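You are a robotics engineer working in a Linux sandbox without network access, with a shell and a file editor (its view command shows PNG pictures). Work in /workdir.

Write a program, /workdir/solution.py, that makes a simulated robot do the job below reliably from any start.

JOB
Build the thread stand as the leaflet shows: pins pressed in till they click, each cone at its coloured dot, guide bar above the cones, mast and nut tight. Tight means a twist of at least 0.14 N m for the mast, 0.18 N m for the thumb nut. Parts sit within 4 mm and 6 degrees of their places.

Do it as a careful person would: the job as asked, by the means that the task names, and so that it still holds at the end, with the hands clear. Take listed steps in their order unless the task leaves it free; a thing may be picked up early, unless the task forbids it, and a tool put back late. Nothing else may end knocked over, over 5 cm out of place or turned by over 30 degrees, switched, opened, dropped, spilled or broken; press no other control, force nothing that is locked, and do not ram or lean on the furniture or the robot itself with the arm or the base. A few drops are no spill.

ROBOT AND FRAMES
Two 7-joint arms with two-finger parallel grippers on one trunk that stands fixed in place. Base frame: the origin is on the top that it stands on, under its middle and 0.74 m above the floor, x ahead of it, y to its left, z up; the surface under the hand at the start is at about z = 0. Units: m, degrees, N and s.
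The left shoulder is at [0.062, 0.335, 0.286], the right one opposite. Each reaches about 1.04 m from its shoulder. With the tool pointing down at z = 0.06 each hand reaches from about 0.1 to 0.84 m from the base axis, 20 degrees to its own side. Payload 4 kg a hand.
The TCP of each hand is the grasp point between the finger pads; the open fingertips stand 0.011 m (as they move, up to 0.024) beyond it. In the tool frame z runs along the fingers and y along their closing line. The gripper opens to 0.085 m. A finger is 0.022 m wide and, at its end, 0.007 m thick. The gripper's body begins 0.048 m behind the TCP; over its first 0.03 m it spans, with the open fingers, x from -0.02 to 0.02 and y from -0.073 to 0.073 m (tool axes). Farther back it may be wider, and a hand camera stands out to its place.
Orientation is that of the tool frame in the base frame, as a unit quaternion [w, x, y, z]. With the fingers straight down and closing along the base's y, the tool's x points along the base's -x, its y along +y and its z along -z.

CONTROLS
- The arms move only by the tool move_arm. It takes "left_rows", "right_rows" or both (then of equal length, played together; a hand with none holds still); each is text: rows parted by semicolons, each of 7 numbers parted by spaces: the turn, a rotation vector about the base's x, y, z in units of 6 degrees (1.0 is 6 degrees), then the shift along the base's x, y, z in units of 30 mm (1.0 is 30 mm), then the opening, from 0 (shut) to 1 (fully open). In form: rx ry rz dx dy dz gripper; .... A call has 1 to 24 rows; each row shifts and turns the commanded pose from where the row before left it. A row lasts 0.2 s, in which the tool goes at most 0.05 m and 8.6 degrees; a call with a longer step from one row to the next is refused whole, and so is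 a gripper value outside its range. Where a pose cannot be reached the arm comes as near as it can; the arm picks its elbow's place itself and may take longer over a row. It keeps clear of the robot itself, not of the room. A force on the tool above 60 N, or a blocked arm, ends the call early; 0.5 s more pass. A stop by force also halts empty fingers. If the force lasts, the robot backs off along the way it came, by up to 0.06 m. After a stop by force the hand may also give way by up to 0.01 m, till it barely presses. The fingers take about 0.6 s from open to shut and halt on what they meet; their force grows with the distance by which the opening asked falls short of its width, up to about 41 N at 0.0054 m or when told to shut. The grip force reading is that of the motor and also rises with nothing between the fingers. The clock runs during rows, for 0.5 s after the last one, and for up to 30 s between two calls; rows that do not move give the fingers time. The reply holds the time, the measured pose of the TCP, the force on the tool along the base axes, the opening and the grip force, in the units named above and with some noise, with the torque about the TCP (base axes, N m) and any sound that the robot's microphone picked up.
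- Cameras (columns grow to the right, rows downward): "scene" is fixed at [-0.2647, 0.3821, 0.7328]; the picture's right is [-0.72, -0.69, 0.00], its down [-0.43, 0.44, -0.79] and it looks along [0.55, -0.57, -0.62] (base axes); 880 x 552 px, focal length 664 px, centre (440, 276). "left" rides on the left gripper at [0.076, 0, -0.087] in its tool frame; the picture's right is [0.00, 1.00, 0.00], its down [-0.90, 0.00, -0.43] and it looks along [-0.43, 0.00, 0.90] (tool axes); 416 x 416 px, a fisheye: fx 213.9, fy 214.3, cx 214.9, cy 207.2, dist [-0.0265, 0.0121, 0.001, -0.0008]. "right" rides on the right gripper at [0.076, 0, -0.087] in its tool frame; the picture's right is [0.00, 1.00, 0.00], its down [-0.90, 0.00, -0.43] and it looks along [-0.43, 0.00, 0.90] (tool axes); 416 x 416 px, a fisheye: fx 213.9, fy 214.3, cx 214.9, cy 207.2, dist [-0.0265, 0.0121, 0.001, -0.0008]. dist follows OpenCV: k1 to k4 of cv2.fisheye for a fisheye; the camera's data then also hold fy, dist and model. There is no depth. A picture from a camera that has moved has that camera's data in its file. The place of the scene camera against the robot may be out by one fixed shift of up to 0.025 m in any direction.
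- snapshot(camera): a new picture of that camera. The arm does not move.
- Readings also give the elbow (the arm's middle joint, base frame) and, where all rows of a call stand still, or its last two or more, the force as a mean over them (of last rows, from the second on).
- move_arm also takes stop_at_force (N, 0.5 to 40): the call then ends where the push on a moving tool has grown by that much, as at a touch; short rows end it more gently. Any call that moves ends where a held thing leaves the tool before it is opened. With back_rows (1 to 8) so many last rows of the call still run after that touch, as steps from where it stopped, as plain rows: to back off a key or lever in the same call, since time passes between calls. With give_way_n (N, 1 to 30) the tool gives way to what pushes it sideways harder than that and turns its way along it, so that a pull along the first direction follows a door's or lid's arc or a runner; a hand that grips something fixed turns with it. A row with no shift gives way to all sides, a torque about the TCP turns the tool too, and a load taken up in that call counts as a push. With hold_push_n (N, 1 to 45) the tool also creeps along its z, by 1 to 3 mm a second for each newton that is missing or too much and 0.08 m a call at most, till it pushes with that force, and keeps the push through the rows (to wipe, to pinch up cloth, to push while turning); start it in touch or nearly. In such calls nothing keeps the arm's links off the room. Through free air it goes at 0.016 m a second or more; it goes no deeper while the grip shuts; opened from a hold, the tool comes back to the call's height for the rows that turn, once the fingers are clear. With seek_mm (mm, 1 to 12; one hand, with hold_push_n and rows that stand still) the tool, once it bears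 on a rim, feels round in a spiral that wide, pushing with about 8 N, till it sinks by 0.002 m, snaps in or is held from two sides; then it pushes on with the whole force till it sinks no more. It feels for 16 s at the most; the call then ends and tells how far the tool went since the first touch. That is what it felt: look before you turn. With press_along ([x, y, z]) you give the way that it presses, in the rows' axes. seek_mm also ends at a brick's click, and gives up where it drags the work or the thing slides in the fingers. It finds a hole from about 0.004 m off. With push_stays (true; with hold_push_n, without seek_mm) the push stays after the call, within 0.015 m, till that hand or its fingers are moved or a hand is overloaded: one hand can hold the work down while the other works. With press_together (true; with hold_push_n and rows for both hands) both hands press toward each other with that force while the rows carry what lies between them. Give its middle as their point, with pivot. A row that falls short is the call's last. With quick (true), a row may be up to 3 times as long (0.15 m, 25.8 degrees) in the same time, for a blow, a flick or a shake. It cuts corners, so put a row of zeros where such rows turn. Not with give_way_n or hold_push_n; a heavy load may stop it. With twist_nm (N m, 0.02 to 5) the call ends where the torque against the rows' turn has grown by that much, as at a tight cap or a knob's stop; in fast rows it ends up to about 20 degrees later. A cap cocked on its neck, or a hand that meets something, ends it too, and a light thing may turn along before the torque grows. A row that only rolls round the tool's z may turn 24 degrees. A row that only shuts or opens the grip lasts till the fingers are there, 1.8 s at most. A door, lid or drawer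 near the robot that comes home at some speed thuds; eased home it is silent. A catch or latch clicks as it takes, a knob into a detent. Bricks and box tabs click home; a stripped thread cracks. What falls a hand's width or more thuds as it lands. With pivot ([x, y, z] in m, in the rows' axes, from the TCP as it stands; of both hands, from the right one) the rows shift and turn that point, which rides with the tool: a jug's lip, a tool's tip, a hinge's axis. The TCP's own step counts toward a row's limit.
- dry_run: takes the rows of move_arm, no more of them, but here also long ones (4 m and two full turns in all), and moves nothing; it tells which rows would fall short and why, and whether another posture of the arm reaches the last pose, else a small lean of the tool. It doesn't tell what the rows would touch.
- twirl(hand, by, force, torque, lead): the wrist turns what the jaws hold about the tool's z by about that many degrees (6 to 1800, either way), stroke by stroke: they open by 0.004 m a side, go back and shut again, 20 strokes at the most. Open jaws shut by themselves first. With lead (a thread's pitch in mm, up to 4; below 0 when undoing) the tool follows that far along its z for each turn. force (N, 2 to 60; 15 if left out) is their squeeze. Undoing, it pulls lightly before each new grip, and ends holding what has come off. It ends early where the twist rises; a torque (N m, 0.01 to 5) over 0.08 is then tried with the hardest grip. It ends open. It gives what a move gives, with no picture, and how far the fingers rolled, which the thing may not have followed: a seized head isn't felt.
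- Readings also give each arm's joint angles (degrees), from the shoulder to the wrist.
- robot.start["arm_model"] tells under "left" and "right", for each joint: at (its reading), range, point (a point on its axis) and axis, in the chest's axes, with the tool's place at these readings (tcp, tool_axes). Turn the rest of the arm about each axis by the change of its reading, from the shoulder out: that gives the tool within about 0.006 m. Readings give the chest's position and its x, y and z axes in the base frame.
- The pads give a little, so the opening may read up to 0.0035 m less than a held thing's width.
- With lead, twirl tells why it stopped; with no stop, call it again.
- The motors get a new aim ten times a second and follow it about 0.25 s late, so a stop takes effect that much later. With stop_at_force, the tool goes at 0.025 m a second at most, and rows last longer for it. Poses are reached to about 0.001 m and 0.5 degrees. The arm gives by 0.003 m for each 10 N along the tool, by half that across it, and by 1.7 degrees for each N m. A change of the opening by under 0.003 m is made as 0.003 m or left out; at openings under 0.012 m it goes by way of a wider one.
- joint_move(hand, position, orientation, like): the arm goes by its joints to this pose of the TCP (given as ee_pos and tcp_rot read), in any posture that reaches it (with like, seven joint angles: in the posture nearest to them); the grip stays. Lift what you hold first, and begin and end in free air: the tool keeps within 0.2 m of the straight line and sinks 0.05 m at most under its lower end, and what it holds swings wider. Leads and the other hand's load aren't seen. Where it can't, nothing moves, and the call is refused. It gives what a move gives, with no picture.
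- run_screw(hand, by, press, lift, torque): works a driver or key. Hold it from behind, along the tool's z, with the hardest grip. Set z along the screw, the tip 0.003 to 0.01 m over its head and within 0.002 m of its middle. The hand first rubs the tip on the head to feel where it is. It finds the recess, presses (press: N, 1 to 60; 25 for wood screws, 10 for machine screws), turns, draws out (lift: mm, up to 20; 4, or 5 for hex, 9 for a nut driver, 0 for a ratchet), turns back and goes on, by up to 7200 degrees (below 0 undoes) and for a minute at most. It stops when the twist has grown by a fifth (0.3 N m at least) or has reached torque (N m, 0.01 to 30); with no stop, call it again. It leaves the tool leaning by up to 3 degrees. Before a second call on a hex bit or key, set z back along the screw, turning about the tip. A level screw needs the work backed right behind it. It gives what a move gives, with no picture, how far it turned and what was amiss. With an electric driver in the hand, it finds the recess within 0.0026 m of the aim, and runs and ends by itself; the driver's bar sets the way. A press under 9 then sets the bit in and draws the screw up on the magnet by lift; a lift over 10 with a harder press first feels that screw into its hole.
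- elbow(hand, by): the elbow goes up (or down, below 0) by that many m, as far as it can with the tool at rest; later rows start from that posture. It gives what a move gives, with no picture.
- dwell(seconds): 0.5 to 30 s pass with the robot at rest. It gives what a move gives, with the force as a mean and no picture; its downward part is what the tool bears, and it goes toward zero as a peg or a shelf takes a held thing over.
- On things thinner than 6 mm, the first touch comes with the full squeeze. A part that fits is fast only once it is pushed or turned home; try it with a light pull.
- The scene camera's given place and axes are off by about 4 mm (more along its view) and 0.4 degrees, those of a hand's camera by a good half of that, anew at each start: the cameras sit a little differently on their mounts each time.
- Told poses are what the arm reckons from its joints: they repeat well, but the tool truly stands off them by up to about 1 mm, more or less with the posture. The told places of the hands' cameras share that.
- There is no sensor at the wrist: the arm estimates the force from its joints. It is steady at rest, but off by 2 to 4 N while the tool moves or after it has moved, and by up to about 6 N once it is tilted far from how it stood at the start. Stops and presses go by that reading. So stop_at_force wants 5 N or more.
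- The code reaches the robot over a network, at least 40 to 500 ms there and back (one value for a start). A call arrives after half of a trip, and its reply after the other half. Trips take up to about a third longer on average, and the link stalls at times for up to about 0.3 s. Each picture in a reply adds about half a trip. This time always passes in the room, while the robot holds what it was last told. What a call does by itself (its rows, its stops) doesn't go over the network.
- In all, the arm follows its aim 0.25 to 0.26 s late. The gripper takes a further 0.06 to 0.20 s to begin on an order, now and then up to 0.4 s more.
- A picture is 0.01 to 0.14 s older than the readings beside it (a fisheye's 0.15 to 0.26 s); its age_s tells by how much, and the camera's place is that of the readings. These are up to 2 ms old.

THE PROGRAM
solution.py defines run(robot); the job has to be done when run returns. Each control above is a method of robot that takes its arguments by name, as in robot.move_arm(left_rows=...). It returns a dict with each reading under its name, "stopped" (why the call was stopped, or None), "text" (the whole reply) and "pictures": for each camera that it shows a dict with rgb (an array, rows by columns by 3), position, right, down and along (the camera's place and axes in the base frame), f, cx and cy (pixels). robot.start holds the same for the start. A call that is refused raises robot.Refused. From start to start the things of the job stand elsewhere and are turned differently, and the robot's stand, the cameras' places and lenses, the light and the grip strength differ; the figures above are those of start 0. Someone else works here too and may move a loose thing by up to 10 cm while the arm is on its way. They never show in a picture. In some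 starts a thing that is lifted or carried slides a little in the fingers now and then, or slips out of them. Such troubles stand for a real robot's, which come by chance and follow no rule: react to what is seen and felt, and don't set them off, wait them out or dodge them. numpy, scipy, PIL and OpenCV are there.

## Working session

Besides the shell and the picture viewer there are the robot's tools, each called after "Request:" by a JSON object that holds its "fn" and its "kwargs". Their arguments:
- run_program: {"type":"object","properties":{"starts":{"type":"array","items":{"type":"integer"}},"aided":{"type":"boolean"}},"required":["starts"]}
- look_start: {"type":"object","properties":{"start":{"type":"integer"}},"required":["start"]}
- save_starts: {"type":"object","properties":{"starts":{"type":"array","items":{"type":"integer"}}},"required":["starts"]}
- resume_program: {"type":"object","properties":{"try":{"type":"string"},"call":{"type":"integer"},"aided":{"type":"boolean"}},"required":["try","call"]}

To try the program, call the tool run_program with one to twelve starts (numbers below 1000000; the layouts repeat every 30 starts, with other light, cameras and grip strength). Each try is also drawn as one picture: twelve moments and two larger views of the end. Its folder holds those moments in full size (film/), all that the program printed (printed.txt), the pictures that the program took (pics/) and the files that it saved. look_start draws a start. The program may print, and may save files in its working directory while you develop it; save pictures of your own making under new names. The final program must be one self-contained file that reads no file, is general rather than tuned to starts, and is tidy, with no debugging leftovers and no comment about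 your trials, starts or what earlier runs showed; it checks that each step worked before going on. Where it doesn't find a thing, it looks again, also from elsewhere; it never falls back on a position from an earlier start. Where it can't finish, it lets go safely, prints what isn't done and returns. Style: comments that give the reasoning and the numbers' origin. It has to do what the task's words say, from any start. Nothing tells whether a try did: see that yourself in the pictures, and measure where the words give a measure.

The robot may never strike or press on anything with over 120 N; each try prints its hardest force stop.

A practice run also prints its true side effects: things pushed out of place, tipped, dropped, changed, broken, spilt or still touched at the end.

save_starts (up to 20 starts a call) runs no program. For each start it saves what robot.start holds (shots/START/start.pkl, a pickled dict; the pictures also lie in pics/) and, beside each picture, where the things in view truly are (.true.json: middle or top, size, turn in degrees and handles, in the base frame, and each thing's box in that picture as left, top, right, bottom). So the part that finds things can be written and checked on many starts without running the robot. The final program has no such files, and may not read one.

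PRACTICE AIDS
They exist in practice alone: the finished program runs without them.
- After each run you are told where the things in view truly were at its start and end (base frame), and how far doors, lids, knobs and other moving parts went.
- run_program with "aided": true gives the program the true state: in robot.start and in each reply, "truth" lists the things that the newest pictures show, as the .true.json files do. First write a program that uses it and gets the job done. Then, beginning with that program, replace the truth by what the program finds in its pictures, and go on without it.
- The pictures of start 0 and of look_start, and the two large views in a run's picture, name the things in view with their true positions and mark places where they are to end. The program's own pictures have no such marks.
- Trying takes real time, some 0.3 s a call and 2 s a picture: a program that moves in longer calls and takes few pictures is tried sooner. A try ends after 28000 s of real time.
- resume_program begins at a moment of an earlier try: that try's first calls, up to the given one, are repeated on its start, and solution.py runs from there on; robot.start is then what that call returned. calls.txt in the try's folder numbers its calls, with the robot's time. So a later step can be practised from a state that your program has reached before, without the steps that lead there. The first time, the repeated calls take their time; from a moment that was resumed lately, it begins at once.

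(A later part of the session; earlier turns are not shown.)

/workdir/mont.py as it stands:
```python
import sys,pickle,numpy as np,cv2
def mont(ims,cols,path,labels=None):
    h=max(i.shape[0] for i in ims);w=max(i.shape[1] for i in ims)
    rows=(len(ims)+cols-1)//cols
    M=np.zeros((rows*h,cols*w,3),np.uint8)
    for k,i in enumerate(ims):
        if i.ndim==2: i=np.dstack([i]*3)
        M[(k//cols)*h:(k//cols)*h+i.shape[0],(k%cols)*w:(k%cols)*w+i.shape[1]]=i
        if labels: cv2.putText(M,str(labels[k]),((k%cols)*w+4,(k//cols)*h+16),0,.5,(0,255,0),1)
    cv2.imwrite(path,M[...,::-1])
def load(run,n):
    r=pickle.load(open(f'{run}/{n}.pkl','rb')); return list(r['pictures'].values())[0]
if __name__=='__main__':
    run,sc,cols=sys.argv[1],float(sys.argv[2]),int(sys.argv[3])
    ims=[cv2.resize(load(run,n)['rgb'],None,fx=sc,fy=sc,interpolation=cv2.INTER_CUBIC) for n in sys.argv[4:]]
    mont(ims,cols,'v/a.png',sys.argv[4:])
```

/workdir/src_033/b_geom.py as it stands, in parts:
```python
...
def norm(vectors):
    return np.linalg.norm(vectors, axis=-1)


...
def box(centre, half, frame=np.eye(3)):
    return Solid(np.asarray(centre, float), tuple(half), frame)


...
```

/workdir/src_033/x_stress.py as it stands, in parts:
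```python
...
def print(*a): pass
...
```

View /workdir/v/a.png

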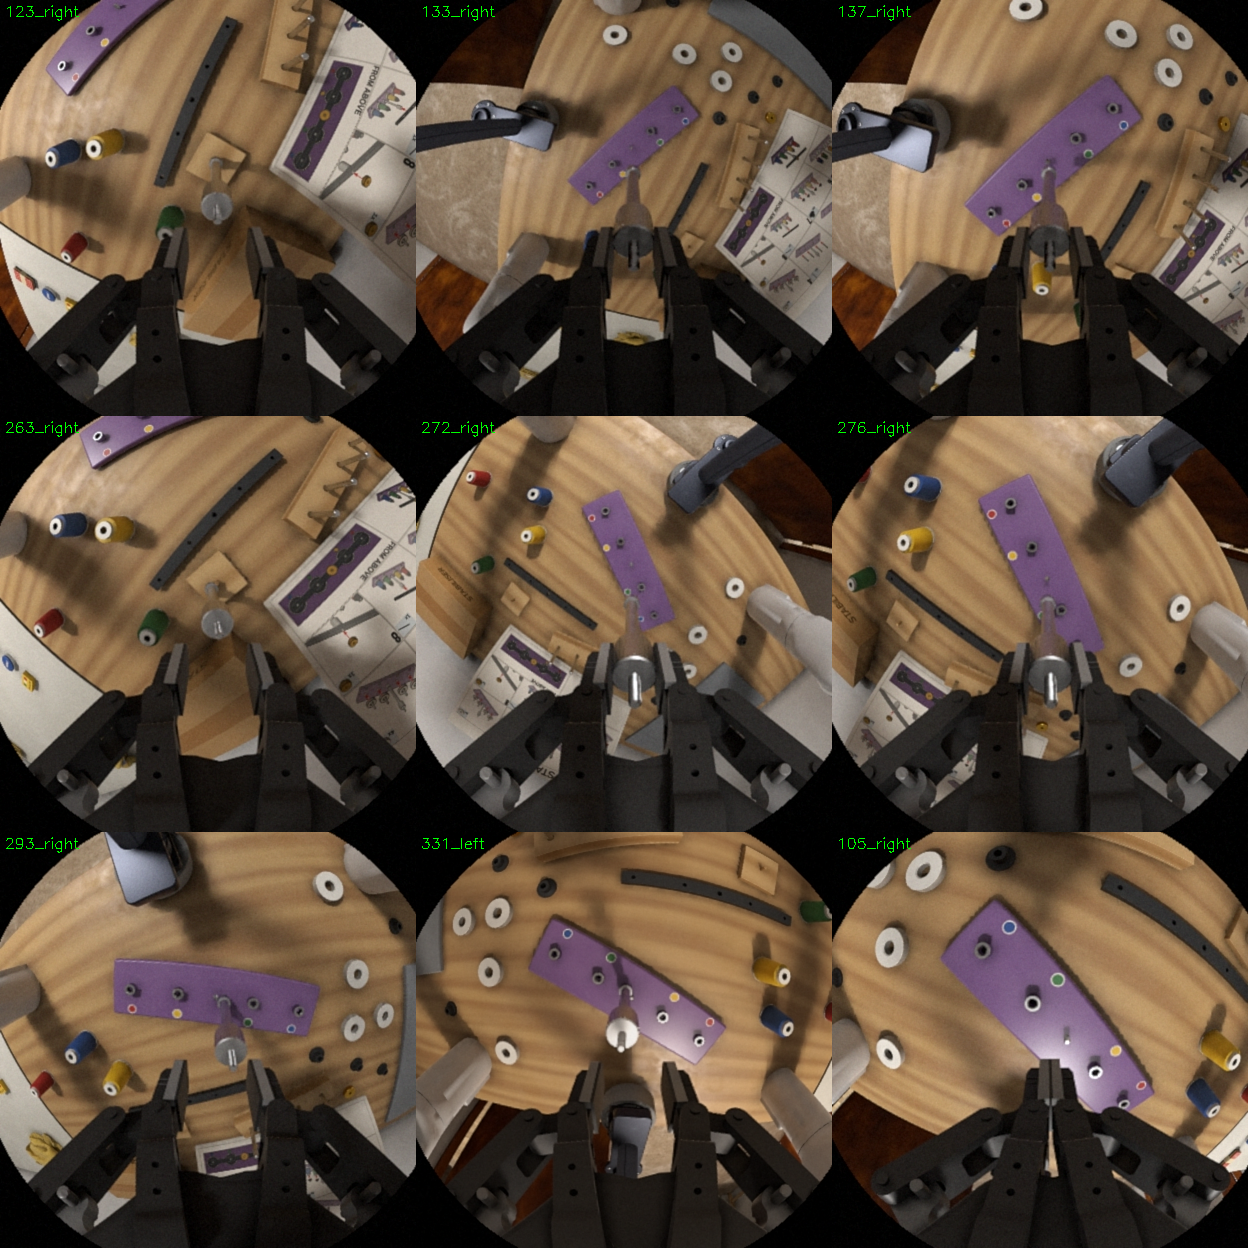

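```bash
cd /workdir && cat src/c_view.py && sed -n 1,130p src/f_plan.py
```

```text
# ---------------------------------------------------------------- pictures

# Colours as log ratios to the table's wood, which takes out light and colour cast:
# (green, red over green, blue over green). Measured on the parts in the hand cameras' pictures.
COLOURS = {'wood': (0, 0, 0), 'white': (0.55, -0.21, 0.26), 'grey': (0, -0.18, 0.22),
           'black': (-0.9, -0.19, 0.22), 'purple': (-0.2, 0.04, 0.6), 'red': (-1.1, 0.8, -0.05),
           'yellow': (-0.3, 0.08, -0.9), 'green': (-0.6, -0.53, -0.3), 'blue': (-0.9, -0.37, 0.62)}
CAMERA_IN_TOOL = np.array([0.076, 0, -0.087])
LENS_CIRCLE = 228        # pixels from the centre; beyond it the fisheye's picture is black


def sample(image, pixels):
    """Interpolated values of an image at pixels of any shape."""
    flat = pixels.reshape(-1, 2).astype(np.float32)
    rows = np.resize(flat, (len(flat) // 1000 + 1, 1000, 2))    # remap wants a map under 32768 wide
    values = cv2.remap(image, rows, None, cv2.INTER_LINEAR)
    return values.reshape((-1,) + image.shape[2:])[:len(flat)].reshape(pixels.shape[:-1] + image.shape[2:])


def table_grid(low, high, step):
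    """Points at z = 0, in rows along x and columns along y."""
    x, y = np.meshgrid(np.arange(low[0], high[0], step), np.arange(low[1], high[1], step), indexing='ij')
    return np.stack([x, y, np.zeros_like(x)], -1)


class Camera:
    """What is learnt about a hand's camera: how it sits on its mount, and how it shows the wood."""

    def __init__(self):
        self.mount = np.zeros(6)
        self.wood = None

    @property
    def poor(self):
        """Whether its colour cast is so strong that a channel clips or drowns in the grain."""
        return self.wood is not None and self.wood.max() > 4 * self.wood.min()

    def learn_wood(self, views):
        self.wood = np.median(np.concatenate([view.table_pixels() for view in views]), 0).astype(float)
        # Where a channel clips on the wood, its level follows from the gripper's neutral palm.
        palm = np.mean([view.rgb[375:405, 180:250] for view in views], (0, 1, 2))
        _, red, blue = COLOURS['black']
        from_palm = self.wood[1] * palm / palm[1] * np.exp([-red, 0, -blue])
        self.wood = np.where(self.wood > 245, np.maximum(from_palm, self.wood), self.wood)


class View:
    """One picture of a hand's fisheye camera, with the pose and opening of that hand."""

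    def __init__(self, camera, picture, tcp, tool, width):
        self.camera, self.rgb = camera, picture['rgb']
        self.tcp, self.tool, self.width = tcp, tool, width
        self.focal = np.array([picture['f'], picture['fy']])
        self.middle = np.array([picture['cx'], picture['cy']])
        self.dist = np.asarray(picture['dist'])
        self.told_place = np.asarray(picture['position'], float)
        axes = np.column_stack([picture['right'], picture['down'], picture['along']])
        self.told_axes = Rotation.from_matrix(axes).as_matrix()
        self.set_mount(camera.mount)

    def set_mount(self, mount):
        """Corrects the told camera pose by a shift and a rotation vector in the camera's axes."""
        self.place = self.told_place + self.told_axes @ mount[:3]
        self.axes = self.told_axes @ Rotation.from_rotvec(mount[3:]).as_matrix()

    def stretch(self, angle):
        square, k = angle * angle, self.dist
        return 1 + square * (k[0] + square * (k[1] + square * (k[2] + square * k[3])))

    def project(self, points):
        local = (points - self.place) @ self.axes
        off_axis = np.maximum(np.hypot(local[..., 0], local[..., 1]), 1e-9)
        angle = np.minimum(np.arctan2(off_axis, local[..., 2]), 1.5)
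        scale = angle * self.stretch(angle) / off_axis
        return local[..., :2] * scale[..., None] * self.focal + self.middle

    def ray(self, pixels):
        flat = (np.asarray(pixels, float) - self.middle) / self.focal
        angle = radius = np.maximum(norm(flat), 1e-9)
        for _ in range(4):
            angle = radius / self.stretch(angle)
        sideways = flat * (np.sin(angle) / radius)[..., None]
        return np.concatenate([sideways, np.cos(angle)[..., None]], -1) @ self.axes.T

    @property
    def pixels(self):
        return np.dstack(np.meshgrid(np.arange(self.rgb.shape[1]), np.arange(self.rgb.shape[0])))

    @cached_property
    def free_depth(self):
        """For each pixel, how far its ray goes before it meets the robot; 0 outside the lens."""
        pixels = self.pixels
        rays = self.ray(pixels)
        balls = hand_balls(self.width)
        balls = balls[balls[:, 2] > -0.09]
        balls[:, :3] = placed(balls, self.tcp, self.tool)
        depth = np.full(pixels.shape[:2], 9.0, np.float32)
        for *centre, radius in [*balls, *trunk_balls()]:
            centre = centre - self.place
            along = rays @ centre
            chord = (radius + 0.0015) ** 2 - (centre @ centre - along ** 2)
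            hit = (chord > 0) & (along > 0)
            depth[hit] = np.minimum(depth[hit], along[hit] - np.sqrt(chord[hit]))
        depth[norm(pixels - self.middle) > LENS_CIRCLE] = 0
        depth[:3] = depth[-3:] = depth[:, :3] = depth[:, -3:] = 0
        return depth

    def shows(self, points):
        return sample(self.free_depth, self.project(points)) > norm(points - self.place)

    def table_pixels(self):
        """Pixels of the table in front of the robot, most of which are bare wood."""
        points = table_grid((0.08, -0.45), (0.45, 0.25), 0.01)
        return sample(self.rgb, self.project(points[self.shows(points)]))

    @cached_property
    def colours(self):
        """For each name in COLOURS, how likely each pixel has that colour."""
        image = cv2.GaussianBlur(self.rgb.astype(np.float32), (0, 0), 0.7) + 1
        logs, grain = np.log(image), (1.5 / image[..., ::2]) ** 2
        costs = []
        for name, (light, red, blue) in COLOURS.items():
            plain = np.float32(np.log(self.camera.wood + 1) + light + [red, 0, blue])
            brighter = logs[..., 1] - plain[1]
            brighter[(image[..., 1] > 250) & (brighter < 0)] = 0
            # Shadow darkens a pixel but keeps its tint, as far as no channel is clipped.
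            error = logs - np.minimum(plain + brighter[..., None], np.float32(np.log(256)))
            shadow = {'wood': 0.6, 'white': 0.25, 'grey': 0.25}.get(name, 0.45)
            variance = np.float32(0.07 + 0.2 * np.hypot(red, blue)) ** 2 + grain
            tint = (error[..., ::2] - error[..., 1:2]) ** 2 / variance + np.log(variance)
            costs.append((brighter / np.where(brighter > 0, 0.25, shadow)) ** 2 + tint.sum(-1))
        odds = np.exp((np.min(costs, 0) - costs) / 2)
        return dict(zip(COLOURS, (odds / odds.sum(0)).astype(np.float32)))

    @cached_property
    def tint(self):
        """How much bluer than the wood each pixel is: about 0.16 on steel, 0 on wood, its shadows and holes."""
        red, green, blue = cv2.split(cv2.GaussianBlur(self.rgb / self.camera.wood, (0, 0), 0.7).astype(np.float32))
        # Where red clips, green has to stand in for it, with half the difference.
        warm, gain = (green, 2) if self.camera.wood[0] > 245 else (red, 1)
        return gain * (blue - warm) / (blue + warm + 0.5)

    def paint(self, part):
        """How much each pixel looks like this part."""
        paint = sum(self.colours[name] for name in part.paint)
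        return paint * np.clip(self.tint / 0.16, 0, 1) if part.kind in STEEL else paint

    @cached_property
    def slopes(self):
        """Each channel's gradient along the columns and the rows, in units of the wood's brightness."""
        image = cv2.GaussianBlur(self.rgb / self.camera.wood, (0, 0), 0.8).astype(np.float32)
        return [cv2.Sobel(image, -1, *order, ksize=1, scale=0.5) for order in ((1, 0), (0, 1))]
# ---------------------------------------------------------------- planning

YAWS = np.arange(0, 360, 6.0)
SWIVELS = np.array([0, -15, 15, -30, 30, -50, 50.0])
TRAVEL_HEIGHT = 0.22      # fingertips and loads travel above the finished stand's 0.194 m
FINGER_ROOM = 0.005       # between each open finger and its part; more would meet the mast
FINGER_ROOMS = ((FINGER_ROOM, 0), (0.0025, 80))      # with their costs: less will do in a tight place
LOOK_HEIGHT = 0.06        # from this far above its pin, a held cone no longer hides the pin's top
PIN_SLIDE = 0.008         # a pin may slide this far in the fingers while it is pressed
TABLE = box([0.3, 0, -0.5], (2, 2, 0.5))


@dataclass
class Room:
    """Obstacles: those whose place is known, and those that are placed on the safe side."""
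    firm: list
    vague: list


@dataclass(eq=False)
class Grip:
    """A way to pick a part up."""
    held: Part           # the part in the tool's frame
    lean: float          # of the tool
    yaws: np.ndarray     # that the tool may have
    width: float
    opening: float
    cost: float
    play: float = 0.004      # between its width and the fingers' reading: the pads give by 3.5 mm

    @property
    def open_hand(self):
        return hand_balls(self.opening, self.width)


def in_hand(part, width, lean, tilt, point, depth):
    """A tilted part in the frame of a leaning tool.

    The part's given point lies on the pads' middle line, depth above the fingertips' lower corners.
    """
    to_tips = (depth - FINGER_HALF_WIDTH * abs(np.sin(np.radians(lean)))) / np.cos(np.radians(lean))
    frame = tool_frame(0, lean - tilt).T
    return Part(part.kind, (fingertip(width) - to_tips) * UP - frame @ point, frame, part.colour)


def upright_lean(held):
    """The tool's lean at which the part that it holds is upright."""
    return np.degrees(np.arctan2(held.frame[0, 2], -held.frame[2, 2]))


def lowest_tip(width, tool):
    """The height of the fingertips' lower corners above the TCP."""
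    return fingertip(width) * tool[2, 2] - FINGER_HALF_WIDTH * abs(tool[2, 0])


def headroom(held, tool):
    """How far the hand rises from its grip till the fingertips are above the part."""
    return held.carried(0, tool).span[1] - lowest_tip(held.kind.width, tool) + 0.004


def standing_grips(part, leans):
    """The best first. The bar may also be held off its middle, where that is hemmed in."""
    kind = part.kind
    offsets = (0, 0.026, -0.026, 0.06, -0.06, 0.09, -0.09, 0.12, -0.12) if kind is BAR else (0,)
    yaws = part.yaw + np.array([0, 180]) if kind is BAR else YAWS
    for (room, cost), offset, (rank, lean) in itertools.product(FINGER_ROOMS, offsets, enumerate(leans)):
        held = in_hand(part, kind.width, lean, 0, [offset, 0, kind.mid], kind.mid - kind.low)
        yield Grip(held, lean, yaws, kind.width, kind.width + 2 * room,
                   cost + rank * (16 if kind in STEEL else 6) + 800 * abs(offset))


def fallen_grips(part):
    """Across the axis, with the tool leaning along it; the camera may be on either side."""
    # Either end of a pin can be its top.
    poses = [part] + [part.posed(part.middle, 180 - part.tilt, part.yaw + 180)] * (part.kind is PIN)
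    for pose, (room, cost), (rank, hold), lean, side in itertools.product(
            poses, FINGER_ROOMS, enumerate(part.kind.holds), range(-40, 61, 10), (1, -1)):
        width = 2 * next(radius for radius, _, high in part.kind.body if hold <= high)
        yaws = YAWS if pose.tilt > 170 else np.array([pose.yaw + 90 - 90 * side])
        balls = hand_balls(width)
        # The fingertips stop 2 mm above what it lies on, or 1 mm for the thin pin. To stay above
        # something low beside it, 4 mm of pad beyond its axis will also do.
        deep = np.clip(pose.at(hold * UP)[2] - pose.span[0] - 0.002, 0.003, 0.014)
        for depth in {deep, min(deep, 0.004 + FINGER_HALF_WIDTH * abs(np.sin(np.radians(lean))))}:
            held = in_hand(pose, width, lean, side * pose.tilt, hold * UP, depth)
            if clearance(balls[:, :3], balls[:, 3], held.solids()) > -0.0035:      # only the pads meet the part
                yield Grip(held, lean, yaws, width, width + 2 * room,
                           cost + 10 * rank + 0.3 * abs(lean) + 60 * (depth < deep))


def rough_grips(part):
    """From any side, for a short part that has rolled against something. The pads may turn it as they close."""
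    for side, lean, aside in itertools.product(range(0, 360, 15), range(-40, 61, 20), (0, 0.006, -0.006)):
        to_tool = tool_frame(part.yaw + side, lean).T
        centred = part.carried(-to_tool @ part.middle, to_tool)
        width = 2 * np.abs(centred.carried(0, turn('x', 90)).span).max()
        between_pads = in_hand(part, width, lean, 0, [aside, 0, 0], 0.01).foot
        yield Grip(centred.carried(between_pads), lean, np.array([part.yaw + side]), width,
                   min(width + 2 * FINGER_ROOM, FULL_OPENING),
                   0.3 * abs(lean) + abs(wrap(side, 90)) + 5000 * abs(aside), play=width - 0.008)


def relay_grips(part):
    """The grips for taking a part to an open spot, each with a lean for setting it down and a cost."""
    for grip in fallen_grips(part) if part.fallen else standing_grips(part, LEANS):
        # At the table the hand has room to lean from -45 to 65 degrees. A turn by 70 is enough
        # for a part to tip onto its foot, and takes a cap that is upside down half the way.
        upright = upright_lean(grip.held)
        turned = np.clip(upright, -45, 65)
        for lean in [grip.lean] + [turned] * int(abs(turned - grip.lean) >= 70 and part.kind not in STEEL):
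            yield grip, lean, grip.cost + 3 * abs(lean - upright)
    if part.fallen and part.kind not in STEEL:
        yield from ((grip, grip.lean, grip.cost + 4 * part.tilt) for grip in rough_grips(part))


def fitting_grips(part):
    """The grips with which the part can go straight to its place."""
    if part.kind in STEEL and part.fallen:
        return [grip for grip in fallen_grips(part) if -52 < upright_lean(grip.held) < 82]
    # The steel parts are too thin to be stood up on the table first. The others are, if they lie or are perched.
    if part.kind not in STEEL and (part.fallen or part.foot[2] > 0.001):
        return []
    return list(standing_grips(part, part.kind.leans))


def crowding(gap, least, enough):
    """A cost that is 0 for a gap that is enough, 100 for the least one, and infinite below that."""
    return np.where(gap < least, np.inf, 100 * np.clip((enough - gap) / (enough - least), 0, 1) ** 2)
```

```bash
cd /workdir && cat > /tmp/m2.py <<'E'
import sys,cv2,json,glob,os,numpy as np
sys.path.insert(0,'/workdir')
from mont import mont
ims=[];lab=[]
def crop(p,l,box=(165,150,265,300),s=2.6):
    im=cv2.imread(p)[...,::-1][box[1]:box[3],box[0]:box[2]]
    ims.append(cv2.resize(im,None,fx=s,fy=s,interpolation=cv2.INTER_CUBIC));lab.append(l)
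for n in '133_right 137_right 272_right 276_right'.split(): crop(f'runs/035_start122/pics/{n}.png',n)
crop('runs/035_start122/pics/293_right.png','293',(175,130,275,280))
for d in sorted(glob.glob('runs/035_*'))+sorted(glob.glob('runs/034_*'))[:6]:
    if d.endswith('122'): continue
    fs=sorted(glob.glob(d+'/pics/*t.json'),key=lambda f:int(os.path.basename(f).split('_')[0]))
    js=[json.load(open(f)) for f in fs]
    for i in range(1,len(js)):
        a,b=np.array(js[i-1]['position']),np.array(js[i]['position'])
        if np.linalg.norm((a-b)[:2])<0.006 and 0.29<b[2]<0.37 and a[2]>b[2]+0.02:
            crop(fs[i][:-4]+'png',d[-3:]+' '+os.path.basename(fs[i])[:-5]); print(d,fs[i],b,js[i]['along']); break
mont(ims,5,'v/a.png',lab)
E
python3 /tmp/m2.py; for n in 137 276; do cat runs/035_start122/pics/${n}_right.json | tr -d ' \n'; echo; done
```

```text
runs/035_start116 runs/035_start116/pics/138_right.json [ 0.243  -0.0777  0.3295] [0.2886, -0.3178, -0.9032]
runs/035_start117 runs/035_start117/pics/138_right.json [0.1804 0.0233 0.3293] [0.3644, -0.2212, -0.9046]
runs/035_start119 runs/035_start119/pics/139_right.json [ 0.2996 -0.1202  0.3283] [-0.1056, -0.4177, -0.9024]
runs/035_start120 runs/035_start120/pics/137_right.json [ 0.2424 -0.0578  0.3291] [0.0014, -0.4278, -0.9038]
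runs/035_start121 runs/035_start121/pics/136_right.json [ 0.2751 -0.0846  0.3287] [0.2387, -0.3572, -0.903]
runs/035_start123 runs/035_start123/pics/136_right.json [ 0.2316 -0.1561  0.3292] [0.3697, -0.2164, -0.9037]
runs/035_start124 runs/035_start124/pics/133_right.json [0.1865 0.0599 0.3288] [0.3217, 0.284, -0.9032]
runs/035_start125 runs/035_start125/pics/139_right.json [ 0.302  -0.1035  0.3289] [-0.064, -0.4246, -0.9032]
runs/035_start126 runs/035_start126/pics/137_right.json [ 0.2976 -0.1075  0.3281] [-0.0331, -0.4294, -0.9025]
runs/034_start105 runs/034_start105/pics/136_right.json [ 0.1891 -0.2302  0.3451] [0.2279, -0.0214, -0.9734]
runs/034_start106 runs/034_start106/pics/137_right.json [ 0.187  -0.106   0.3282] [0.4043, -0.1454, -0.903]
runs/034_start107 runs/034_start107/pics/138_right.json [ 0.2111 -0.1375  0.3296] [0.3866, -0.1919, -0.902]
runs/034_start108 runs/034_start108/pics/138_right.json [ 0.1791 -0.1981  0.344 ] [0.2317, 0.0171, -0.9726]
runs/034_start109 runs/034_start109/pics/138_right.json [ 0.1478 -0.0332  0.329 ] [0.3645, -0.2237, -0.904]
runs/034_start110 runs/034_start110/pics/137_right.json [ 0.2526 -0.0931  0.3294] [0.256, -0.3441, -0.9034]
{"position":[0.1832,0.0892,0.328],"right":[0.9252,0.3794,0.0005],"down":[0.3419,-0.8344,0.4323],"along":[0.1644,-0.3998,-0.9017],"f":213.9,"cx":214.9,"cy":207.2,"fy":214.3,"dist":[-0.0265,0.0121,0.001,-0.0008],"model":"fisheye","age_s":0.241}
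{"position":[0.1512,-0.031,0.3293],"right":[-0.6436,0.7653,-0.0016],"down":[0.6911,0.5821,0.4285],"along":[0.3288,0.2746,-0.9036],"f":213.9,"cx":214.9,"cy":207.2,"fy":214.3,"dist":[-0.0265,0.0121,0.001,-0.0008],"model":"fisheye","age_s":0.247}
```

View /workdir/v/a.png

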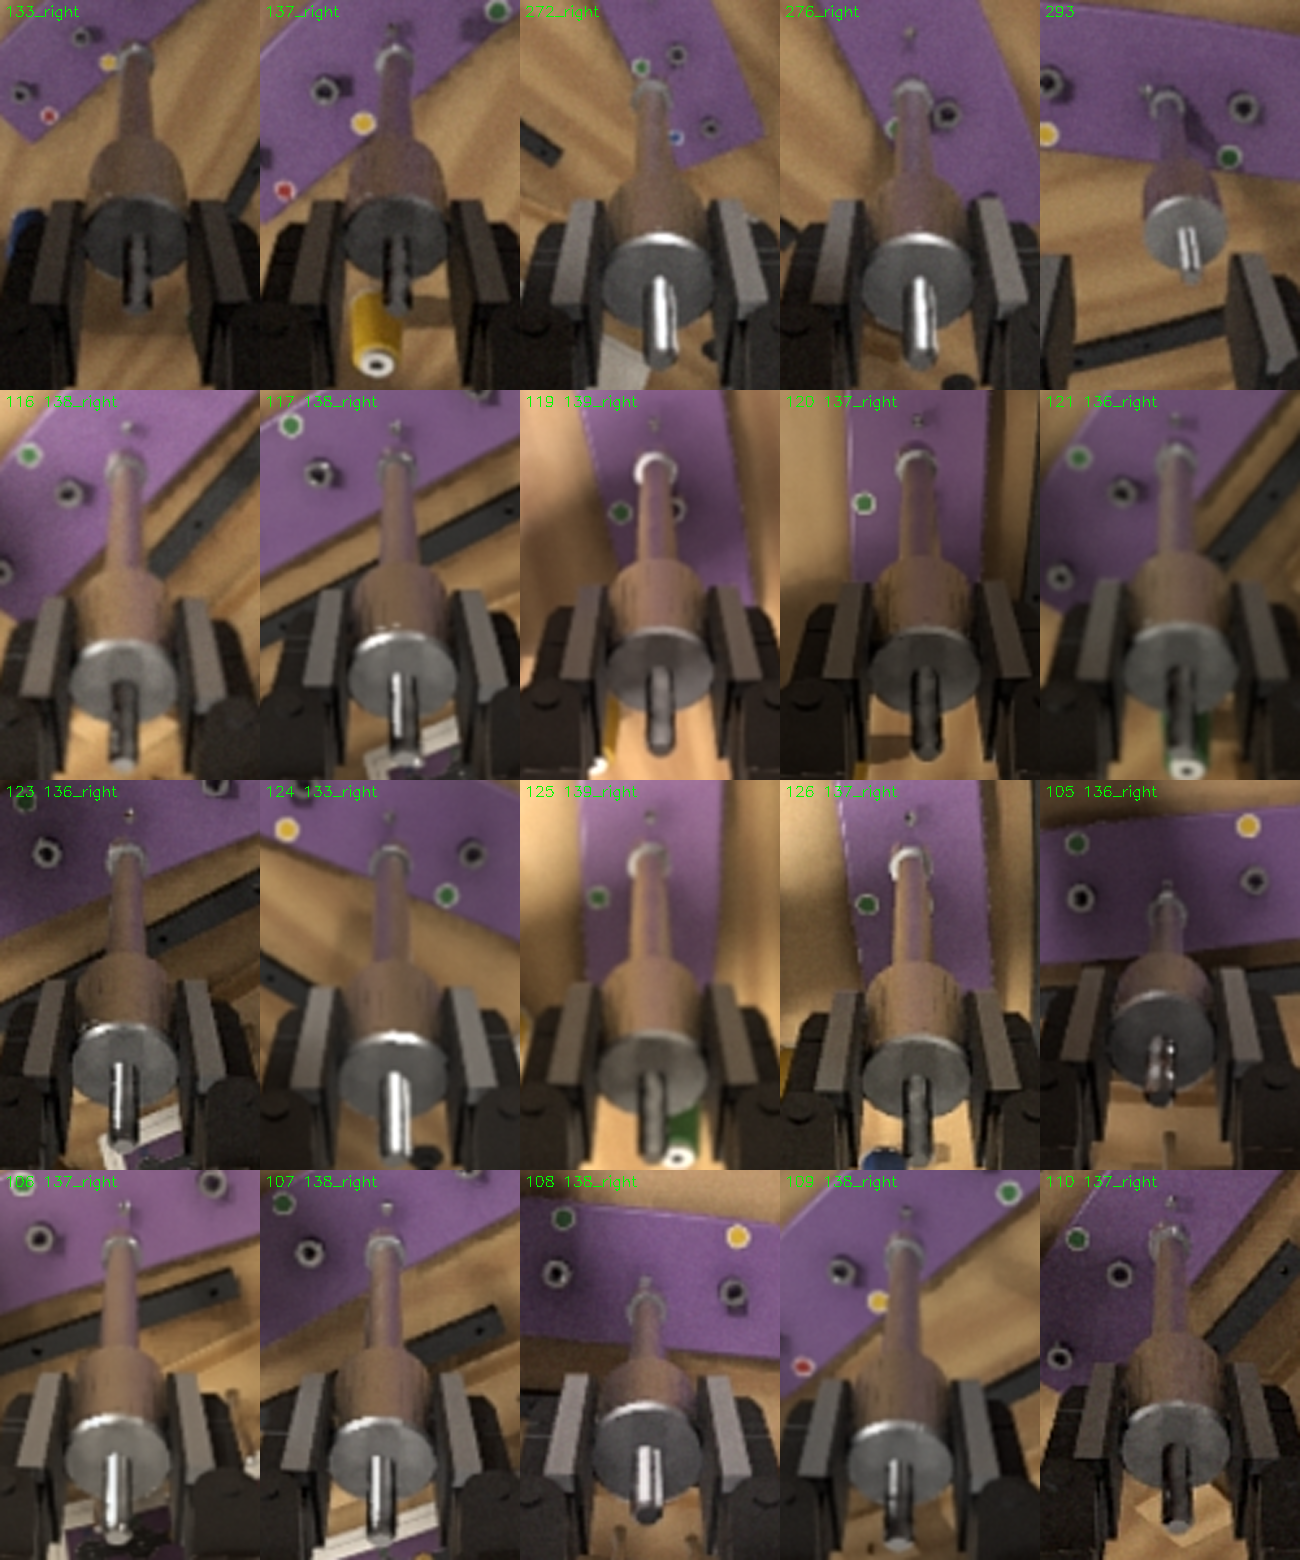

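```bash
cd /workdir && cat src/d_fit.py
```

```text
# ---------------------------------------------------------------- fitting edges

EDGE_POINTS = 8          # points to an edge
GRAIN = 0.2              # the edge score that bare wood can reach: the root of a step of 4 % a pixel


def circle_edges(radius, centre, arcs=4):
    """A level circle as arcs; an edge is an array of points x (place, direction) x 3."""
    angle = (np.arange(arcs * EDGE_POINTS) + 0.5) * 2 * np.pi / (arcs * EDGE_POINTS)
    cos, sin, zero = np.cos(angle), np.sin(angle), 0 * angle
    places = centre + radius * np.column_stack([cos, sin, zero])
    return np.stack([places, np.column_stack([-sin, cos, zero])], 1).reshape(arcs, EDGE_POINTS, 2, 3)


def line_edges(start, end, pieces=1):
    start, end = np.asarray(start, float), np.asarray(end, float)
    share = (np.arange(pieces * EDGE_POINTS)[:, None] + 0.5) / (pieces * EDGE_POINTS)
    places = start + share * (end - start)
    return np.stack([places, unit(end - start) + 0 * places], 1).reshape(pieces, EDGE_POINTS, 2, 3)


def moved_edges(edges, origin, frame):
    edges = edges @ frame.T
    edges[:, :, 0] += origin
    return edges


def edge_scorer(view, edges, hidden=False):
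    """A function that rates how well the picture has these edges at other places.

    An edge counts by the mean colour step across it, whatever its sign. The square root keeps one
    strong edge from outweighing the rest. It takes the edges' points as (trials x edges x points x 3).
    """
    points, directions = edges[:, :, 0], edges[:, :, 1]
    along = unit(view.project(points + 1e-4 * directions) - view.project(points))
    weight = (view.shows(points) & ~hidden) / EDGE_POINTS
    across = [(along[..., 1] * weight)[..., None], (-along[..., 0] * weight)[..., None]]

    def score(trials):
        pixels = view.project(trials)
        step = sum(sample(slope, pixels) * normal for slope, normal in zip(view.slopes, across))
        return np.sqrt(norm(step.sum(-2)) * weight.sum(-1)).sum(-1) / max(weight.sum(), 1)
    return score


def climb(score, spans, steps):
    """The best offsets within +-spans on a grid of these steps, refined to a ninth of a step."""
    spans, steps = np.asarray(spans, float), np.asarray(steps, float)
    best = np.zeros(len(spans))
    for _ in range(3):
        axes = [np.arange(-count, count + 1) * step for count, step in zip(np.round(spans / steps), steps)]
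        trials = best + np.stack(np.meshgrid(*axes), -1).reshape(-1, len(spans))
        scores = np.concatenate([score(part) for part in np.array_split(trials, len(trials) // 500 + 1)])
        best = trials[scores.argmax()]
        spans, steps = np.where(spans > 0, steps * 2 / 3, 0), steps / 3
    return best, scores.max()


def hidden_by(view, edges, solids):
    """Which of the edges' points lie behind one of the solids."""
    points = edges[:, :, 0, None]
    sight = unit(view.place - points)
    hidden = np.zeros(edges.shape[:2], bool)
    for solid in solids:
        # Each line of sight is probed every 2 mm where it passes the solid.
        size = norm(solid.half)
        along = ((solid.centre - points) * sight).sum(-1) + np.arange(-size, size, 0.002)
        hidden |= ((solid.distance(points + sight * along[..., None]) < -0.0005) & (along > 0.002)).any(-1)
    return hidden


def fit_level(views, edges_in, middle, span, twist=0.0, solids=()):
    """The level shift and the turn about middle that best lay the edges_in(view) onto the views.

    Returns these and their score. Edges behind the solids do not count, and of two places that fit
    about equally well the nearer one wins.
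    """
    models = [edges_in(view) for view in views]
    scorers = [edge_scorer(view, edges, hidden_by(view, edges, solids)) for view, edges in zip(views, models)]
    pixel = min(norm(middle - view.place) / view.focal[0] for view in views)
    reach = max(norm(edges[:, :, 0] - middle).max() for edges in models)

    def score(trials):
        frames = np.swapaxes(turn('z', trials[:, 2]), 1, 2)[:, None]
        middles = (middle + trials * LEVEL)[:, None, None]
        return np.mean([scorer((edges[:, :, 0] - middle) @ frames + middles) for scorer, edges in zip(scorers, models)],
                       0) - 0.03 * norm(trials / [span, span, twist or 1]) ** 2
    found, best = climb(score, [span, span, twist], [pixel, pixel, np.degrees(pixel / reach)])
    note(views, models, middle, found, best, solids)  # dev
    return found * LEVEL, found[2], best


def part_edges(view, part):
    """A part's rims, and the outlines of its long cylinders as this camera sees them."""
    edges = [circle_edges(radius, height * UP) for radius, height in part.kind.rims]
    if part.kind is BAR:
        corners = np.array([[1, 1, 2], [-1, 1, 2], [-1, -1, 2], [1, -1, 2]]) * BAR_HALF
        edges += [circle_edges(0.0025, [along, 0, BAR.height], 2) for along in SOCKETS]
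        edges += [line_edges(corners[i - 1], corners[i], 4 if i % 2 else 1) for i in range(4)]
    if part.kind in (MAST, PIN):
        side = unit(np.cross(UP, (view.place - part.foot) @ part.frame))
        edges += [line_edges(sign * radius * side + max(low, 0.025) * UP, sign * radius * side + high * UP,
                             1 + int((high - low) / 0.04))
                  for radius, low, high in part.kind.body if high > 0.025 for sign in (-1, 1)]
    return moved_edges(np.concatenate(edges), part.foot, part.frame)


def pin_top_contrast(view, tops):
    """How much a grey disc of a pin's width stands out at each of these places."""
    def ring(radius):
        return sample(view.tint, view.project(tops[..., None, :] + circle_edges(radius, 0, 2)[:, :, 0].reshape(-1, 3)))
    return ((ring(0.0015) + ring(0.003)) / 2 - ring(0.0055)).mean(-1)


def fit_part(view, part, span, solids=()):
    """The part where the view shows it, within span of where it is thought to be; and the score."""
    if part.kind is PIN:
        # The block's empty holes have stronger edges than a pin's top, but not its tint.
        top = part.at(UP * PIN.height)
        shift, _ = climb(lambda trials: pin_top_contrast(view, top + trials), [span, span, 0], [0.0007] * 3)
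        part, span = Part(PIN, part.foot + shift, part.frame), 0.0015
    shift, twist, score = fit_level([view], lambda view: part_edges(view, part), part.at(UP * part.kind.height),
                                    span, 2.0 if part.kind is BAR else 0.0, [*part.solids(), *solids])
    return Part(part.kind, part.foot + shift, turn('z', twist) @ part.frame, part.colour), score


# ---------------------------------------------------------------- fitting silhouettes

def silhouette(view, part, corner, size):
    """Where a square window of the picture would show the part's paint."""
    if part.kind is BAR:
        pieces = [(np.array(list(itertools.product((-1, 1), (-1, 1), (0, 2)))) * BAR_HALF, True)]
    elif part.kind in STEEL and not part.fallen:      # its sides mirror the table
        pieces = [(circle_edges(radius, height * UP)[:, :, 0].reshape(-1, 3), True)
                  for radius, height in part.kind.rims]
    else:
        # From the far end to the near one, so that a cone's white foot and top cover its thread.
        eye = (view.place - part.foot) @ part.frame[:, 2]
        pieces = [(np.concatenate([circle_edges(radius, end * UP, 2)[:, :, 0] for end in (low, high)]).reshape(-1, 3),
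                   part.kind is not CONE or 0 < low < high < CONE.height)
                  for radius, low, high in sorted(part.kind.body, key=lambda piece: -abs(np.mean(piece[1:]) - eye))]
    mask = np.zeros((3 * size, 3 * size), np.uint8)
    for points, painted in pieces:
        pixels = 3 * (view.project(part.at(points)) - corner) + 1
        cv2.fillConvexPoly(mask, cv2.convexHull(np.round(pixels).astype(np.int32)), int(painted))
    return cv2.resize(np.float32(mask), (size, size), interpolation=cv2.INTER_AREA)


def painted_share(view, part):
    """How much of the place where the part should be has its paint; 0 if the view does not show it."""
    mask = silhouette(view, part, 0, len(view.rgb)) * (view.free_depth > norm(part.middle - view.place))
    return (mask * view.paint(part)).sum() / (mask.sum() + 20)


def paint_beside(view, part, others, leaflet):
    """The part's paint in the view, without that which the leaflet and other parts account for."""
    rays = view.ray(view.pixels)
    on_table = view.place - view.place[2] * rays / np.minimum(rays[..., 2:], -0.01)
    known = np.zeros(rays.shape[:2], np.float32)
    for other in others:
        if other.paint == part.paint:
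            known = np.maximum(known, silhouette(view, other, 0, len(known)))
    # The leaflet gets no margin: a pin that rolls away often ends right at its edge.
    return (view.paint(part) * (1 - cv2.dilate(known, np.ones((5, 5), np.uint8)))
            * (under_leaflet(leaflet).distance(on_table) > 0))


def fit_silhouette(paints, part, spans):
    """The score and the part at its best shift: the paint just inside its outline, less that outside."""
    matches = {}
    for view, paint in paints.items():
        radius = np.hypot(part.kind.height / 2, max(piece[0] for piece in part.kind.body))
        half = int(1.2 * view.focal[0] * radius / norm(part.middle - view.place)) + 8
        mask = silhouette(view, part, view.project(part.middle) - half, 2 * half + 1)
        band = mask - cv2.GaussianBlur(mask, (0, 0), 3)
        matches[view] = cv2.filter2D(paint, -1, 2 * band / (np.abs(band).sum() + 1e-6))
    middle, lowest = part.middle, part.span[0]

    def score(shifts):
        return (np.mean([sample(match, view.project(middle + shifts)) for view, match in matches.items()], 0)
                - (lowest + shifts[:, 2] < -0.001))
    shift, best = climb(score, spans, [0.002, 0.002, 0.004])
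    return best, part.carried(shift)


def fit_pose(paints, part):
    """The score and the pose, upright or fallen, in which each view's paint shows this part near its place."""
    def best_of(parts, span, rise=0.0):
        return max((fit_silhouette(paints, part, [span, span, rise]) for part in parts), key=lambda fit: fit[0])

    fits = []
    for tilt in (0, *part.kind.falls):
        thin = part.kind in STEEL and tilt > 0
        yaws = np.arange(0, 360, 6 if thin else 15) if tilt % 180 else [0]
        nudges = np.linspace(-1, 1, 5) if tilt % 180 else [0]
        poses, span = [part.resting(part.middle, tilt, yaw) for yaw in yaws], 0.012 + part.kind.height / 8
        # It may also have come to rest on something, up to 50 mm high; a thin one also aslant.
        flat, perched = best_of(poses, span), best_of(poses, span, 0.05)
        for width in (12, 4, 1.5):
            seen = flat[1]
            flat = best_of([part.resting(seen.middle, tilt, seen.yaw + width * nudge) for nudge in nudges], 0.004)
            seen = perched[1]
            perched = best_of([part.posed(seen.middle, seen.tilt + 3 * width * steeper, seen.yaw + width * nudge)
                               for steeper in (nudges if thin else [0]) for nudge in nudges], 0.004, 0.008)
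        score, seen = perched
        if part.kind is PIN and seen.tilt > 90:      # its ends are alike
            seen = part.posed(seen.middle, 180 - seen.tilt, seen.yaw + 180)
        # Most parts end on the table: another pose has to be clearly higher and fit clearly better.
        fits.append((score, seen) if score > flat[0] + 0.03 and seen.middle[2] > flat[1].middle[2] + 0.005 else flat)
    if part.kind in STEEL:
        # Upright, it shows only a small grey disc, and those are many. Lying, it has ends, unlike a table's edge.
        (disc, upright), (line, lying) = fits
        beyond = min(best_of([lying.carried(end * part.kind.height * lying.frame[:, 2] * LEVEL)], 0.002)[0]
                     for end in (-1, 1))
        fits = [(0.8 * disc, upright), (line - max(beyond, 0) / 2, lying)]
    dbg('pose', part.kind.name, [(round(p.tilt), round(p.yaw), round(p.span[0] * 1000), round(float(s), 2)) for s, p in fits])  # dev
    return max(fits, key=lambda fit: fit[0])


# ---------------------------------------------------------------- calibrating a camera

def ring_edges(view, centre, half_width):
    """Both sides of a bright ring of 6.2 mm radius; blur keeps them at least 1.2 pixels from its middle."""
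    half_width = max(half_width, 1.2 * norm(centre - view.place) / view.focal[0])
    return np.concatenate([circle_edges(0.0062 + side * half_width, centre, 2) for side in (-1, 1)])


def dot_edges(view, centre):
    return ring_edges(view, centre, 0.0009)


def socket_edges(view, centre):
    return ring_edges(view, centre, 0.002)


def fit_base(views, base, span, parts, solids=()):
    """The base where the views show it, by its marks, its outline and the parts on it; and the score."""
    corners = [base.at(x * BASE_HALF[0], y * BASE_HALF[1], BASE_TOP) for x, y in ((1, 1), (-1, 1), (-1, -1), (1, -1))]
    outline = [line_edges(corners[i - 1], corners[i], 3 if i % 2 else 2) for i in range(4)]

    def edges_in(view):
        return np.concatenate(outline + [dot_edges(view, base.at(along, DOT_SIDE, BASE_TOP)) for along in SOCKETS]
                              + [socket_edges(view, base.at(along, 0, SOCKET_TOP)) for along in SOCKETS]
                              + [part_edges(view, part) for part in parts if part.kind not in (PIN, BAR)])
    solids = [*solids, *(solid for part in parts for solid in part.solids())]
    shift, twist, score = fit_level(views, edges_in, base.middle, span, np.degrees(span / BASE_HALF[0]), solids)
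    return Base(base.middle + shift, base.yaw + twist), score


def calibrate(camera, stations, base):
    """Finds the camera's mount from the base's dots and sockets; returns the base as it then sees it.

    A station is a list of views that differ only by the last joint's roll, so they share the
    arm's own small error of up to 1 mm, which is solved for alongside.
    """
    marks = [(dot_edges, (along, DOT_SIDE, BASE_TOP)) for along in SOCKETS]
    marks += [(socket_edges, (along, 0, SOCKET_TOP)) for along in SOCKETS]
    sightings = []
    for number, views in enumerate(stations):
        for view in views:
            seen = [(edges(view, base.at(*mark)), mark) for edges, mark in marks]
            seen = [(edges, mark) for edges, mark in seen if view.shows(edges[:, :, 0]).all()
                    and norm(base.at(*mark) - view.place) < 0.45]
            if len(seen) < 3:
                continue
            # The whole pattern is laid on first, so that no mark is taken for its neighbour.
            common = fit_level([view], lambda _: np.concatenate([edges for edges, _ in seen]), base.middle, 0.012)[0]
            for edges, mark in seen:
                edges = moved_edges(edges, common, np.eye(3))
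                shift, _, score = fit_level([view], lambda _: edges, base.at(*mark), 0.003)
                if score > 0.25:
                    sightings.append((number, view, mark, view.project(base.at(*mark) + common + shift)))
    if len(sightings) < 20:
        raise Trouble("too few of the base's marks are in view to calibrate the camera")

    def residuals(unknowns):
        mount, errors = unknowns[:6], unknowns[9:].reshape(-1, 6)
        trial = Base(np.append(unknowns[6:8], 0), unknowns[8])
        for view in itertools.chain(*stations):
            view.set_mount(mount)
        misses = []
        for number, view, mark, pixel in sightings:
            point = trial.at(*mark)
            point = point + errors[number, :3] + np.cross(errors[number, 3:], point - view.tcp)
            misses.append((view.project(point) - pixel) / 0.2)
        # The priors are the errors' stated sizes: 2.5 mm and 0.3 degrees for the mount.
        priors = [mount / np.repeat([0.0025, 0.005], 3), (errors / np.repeat([5e-4, 1e-3], 3)).ravel()]
        return np.concatenate(misses + priors)
    start = np.r_[camera.mount, base.middle[:2], base.yaw, np.zeros(6 * len(stations))]
    fit = least_squares(residuals, start, loss='soft_l1', x_scale='jac', ftol=1e-4)
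    misses = norm(residuals(fit.x)[:2 * len(sightings)].reshape(-1, 2)) * 0.2
    dbg('calib', len(sightings), 'miss', np.percentile(misses, [50, 90, 100]).round(2), 'mount', (fit.x[:3] * 1000).round(2), np.degrees(fit.x[3:6]).round(2), 'base', fit.x[6:9], 'err', (fit.x[9:].reshape(-1, 6)[:2] * 1000).round(1).tolist())  # dev
    if np.median(misses) > 0.7:
        raise Trouble('the views of the base do not agree with each other')
    camera.mount = fit.x[:6]
    return Base(np.append(fit.x[6:8], 0), fit.x[8])
```

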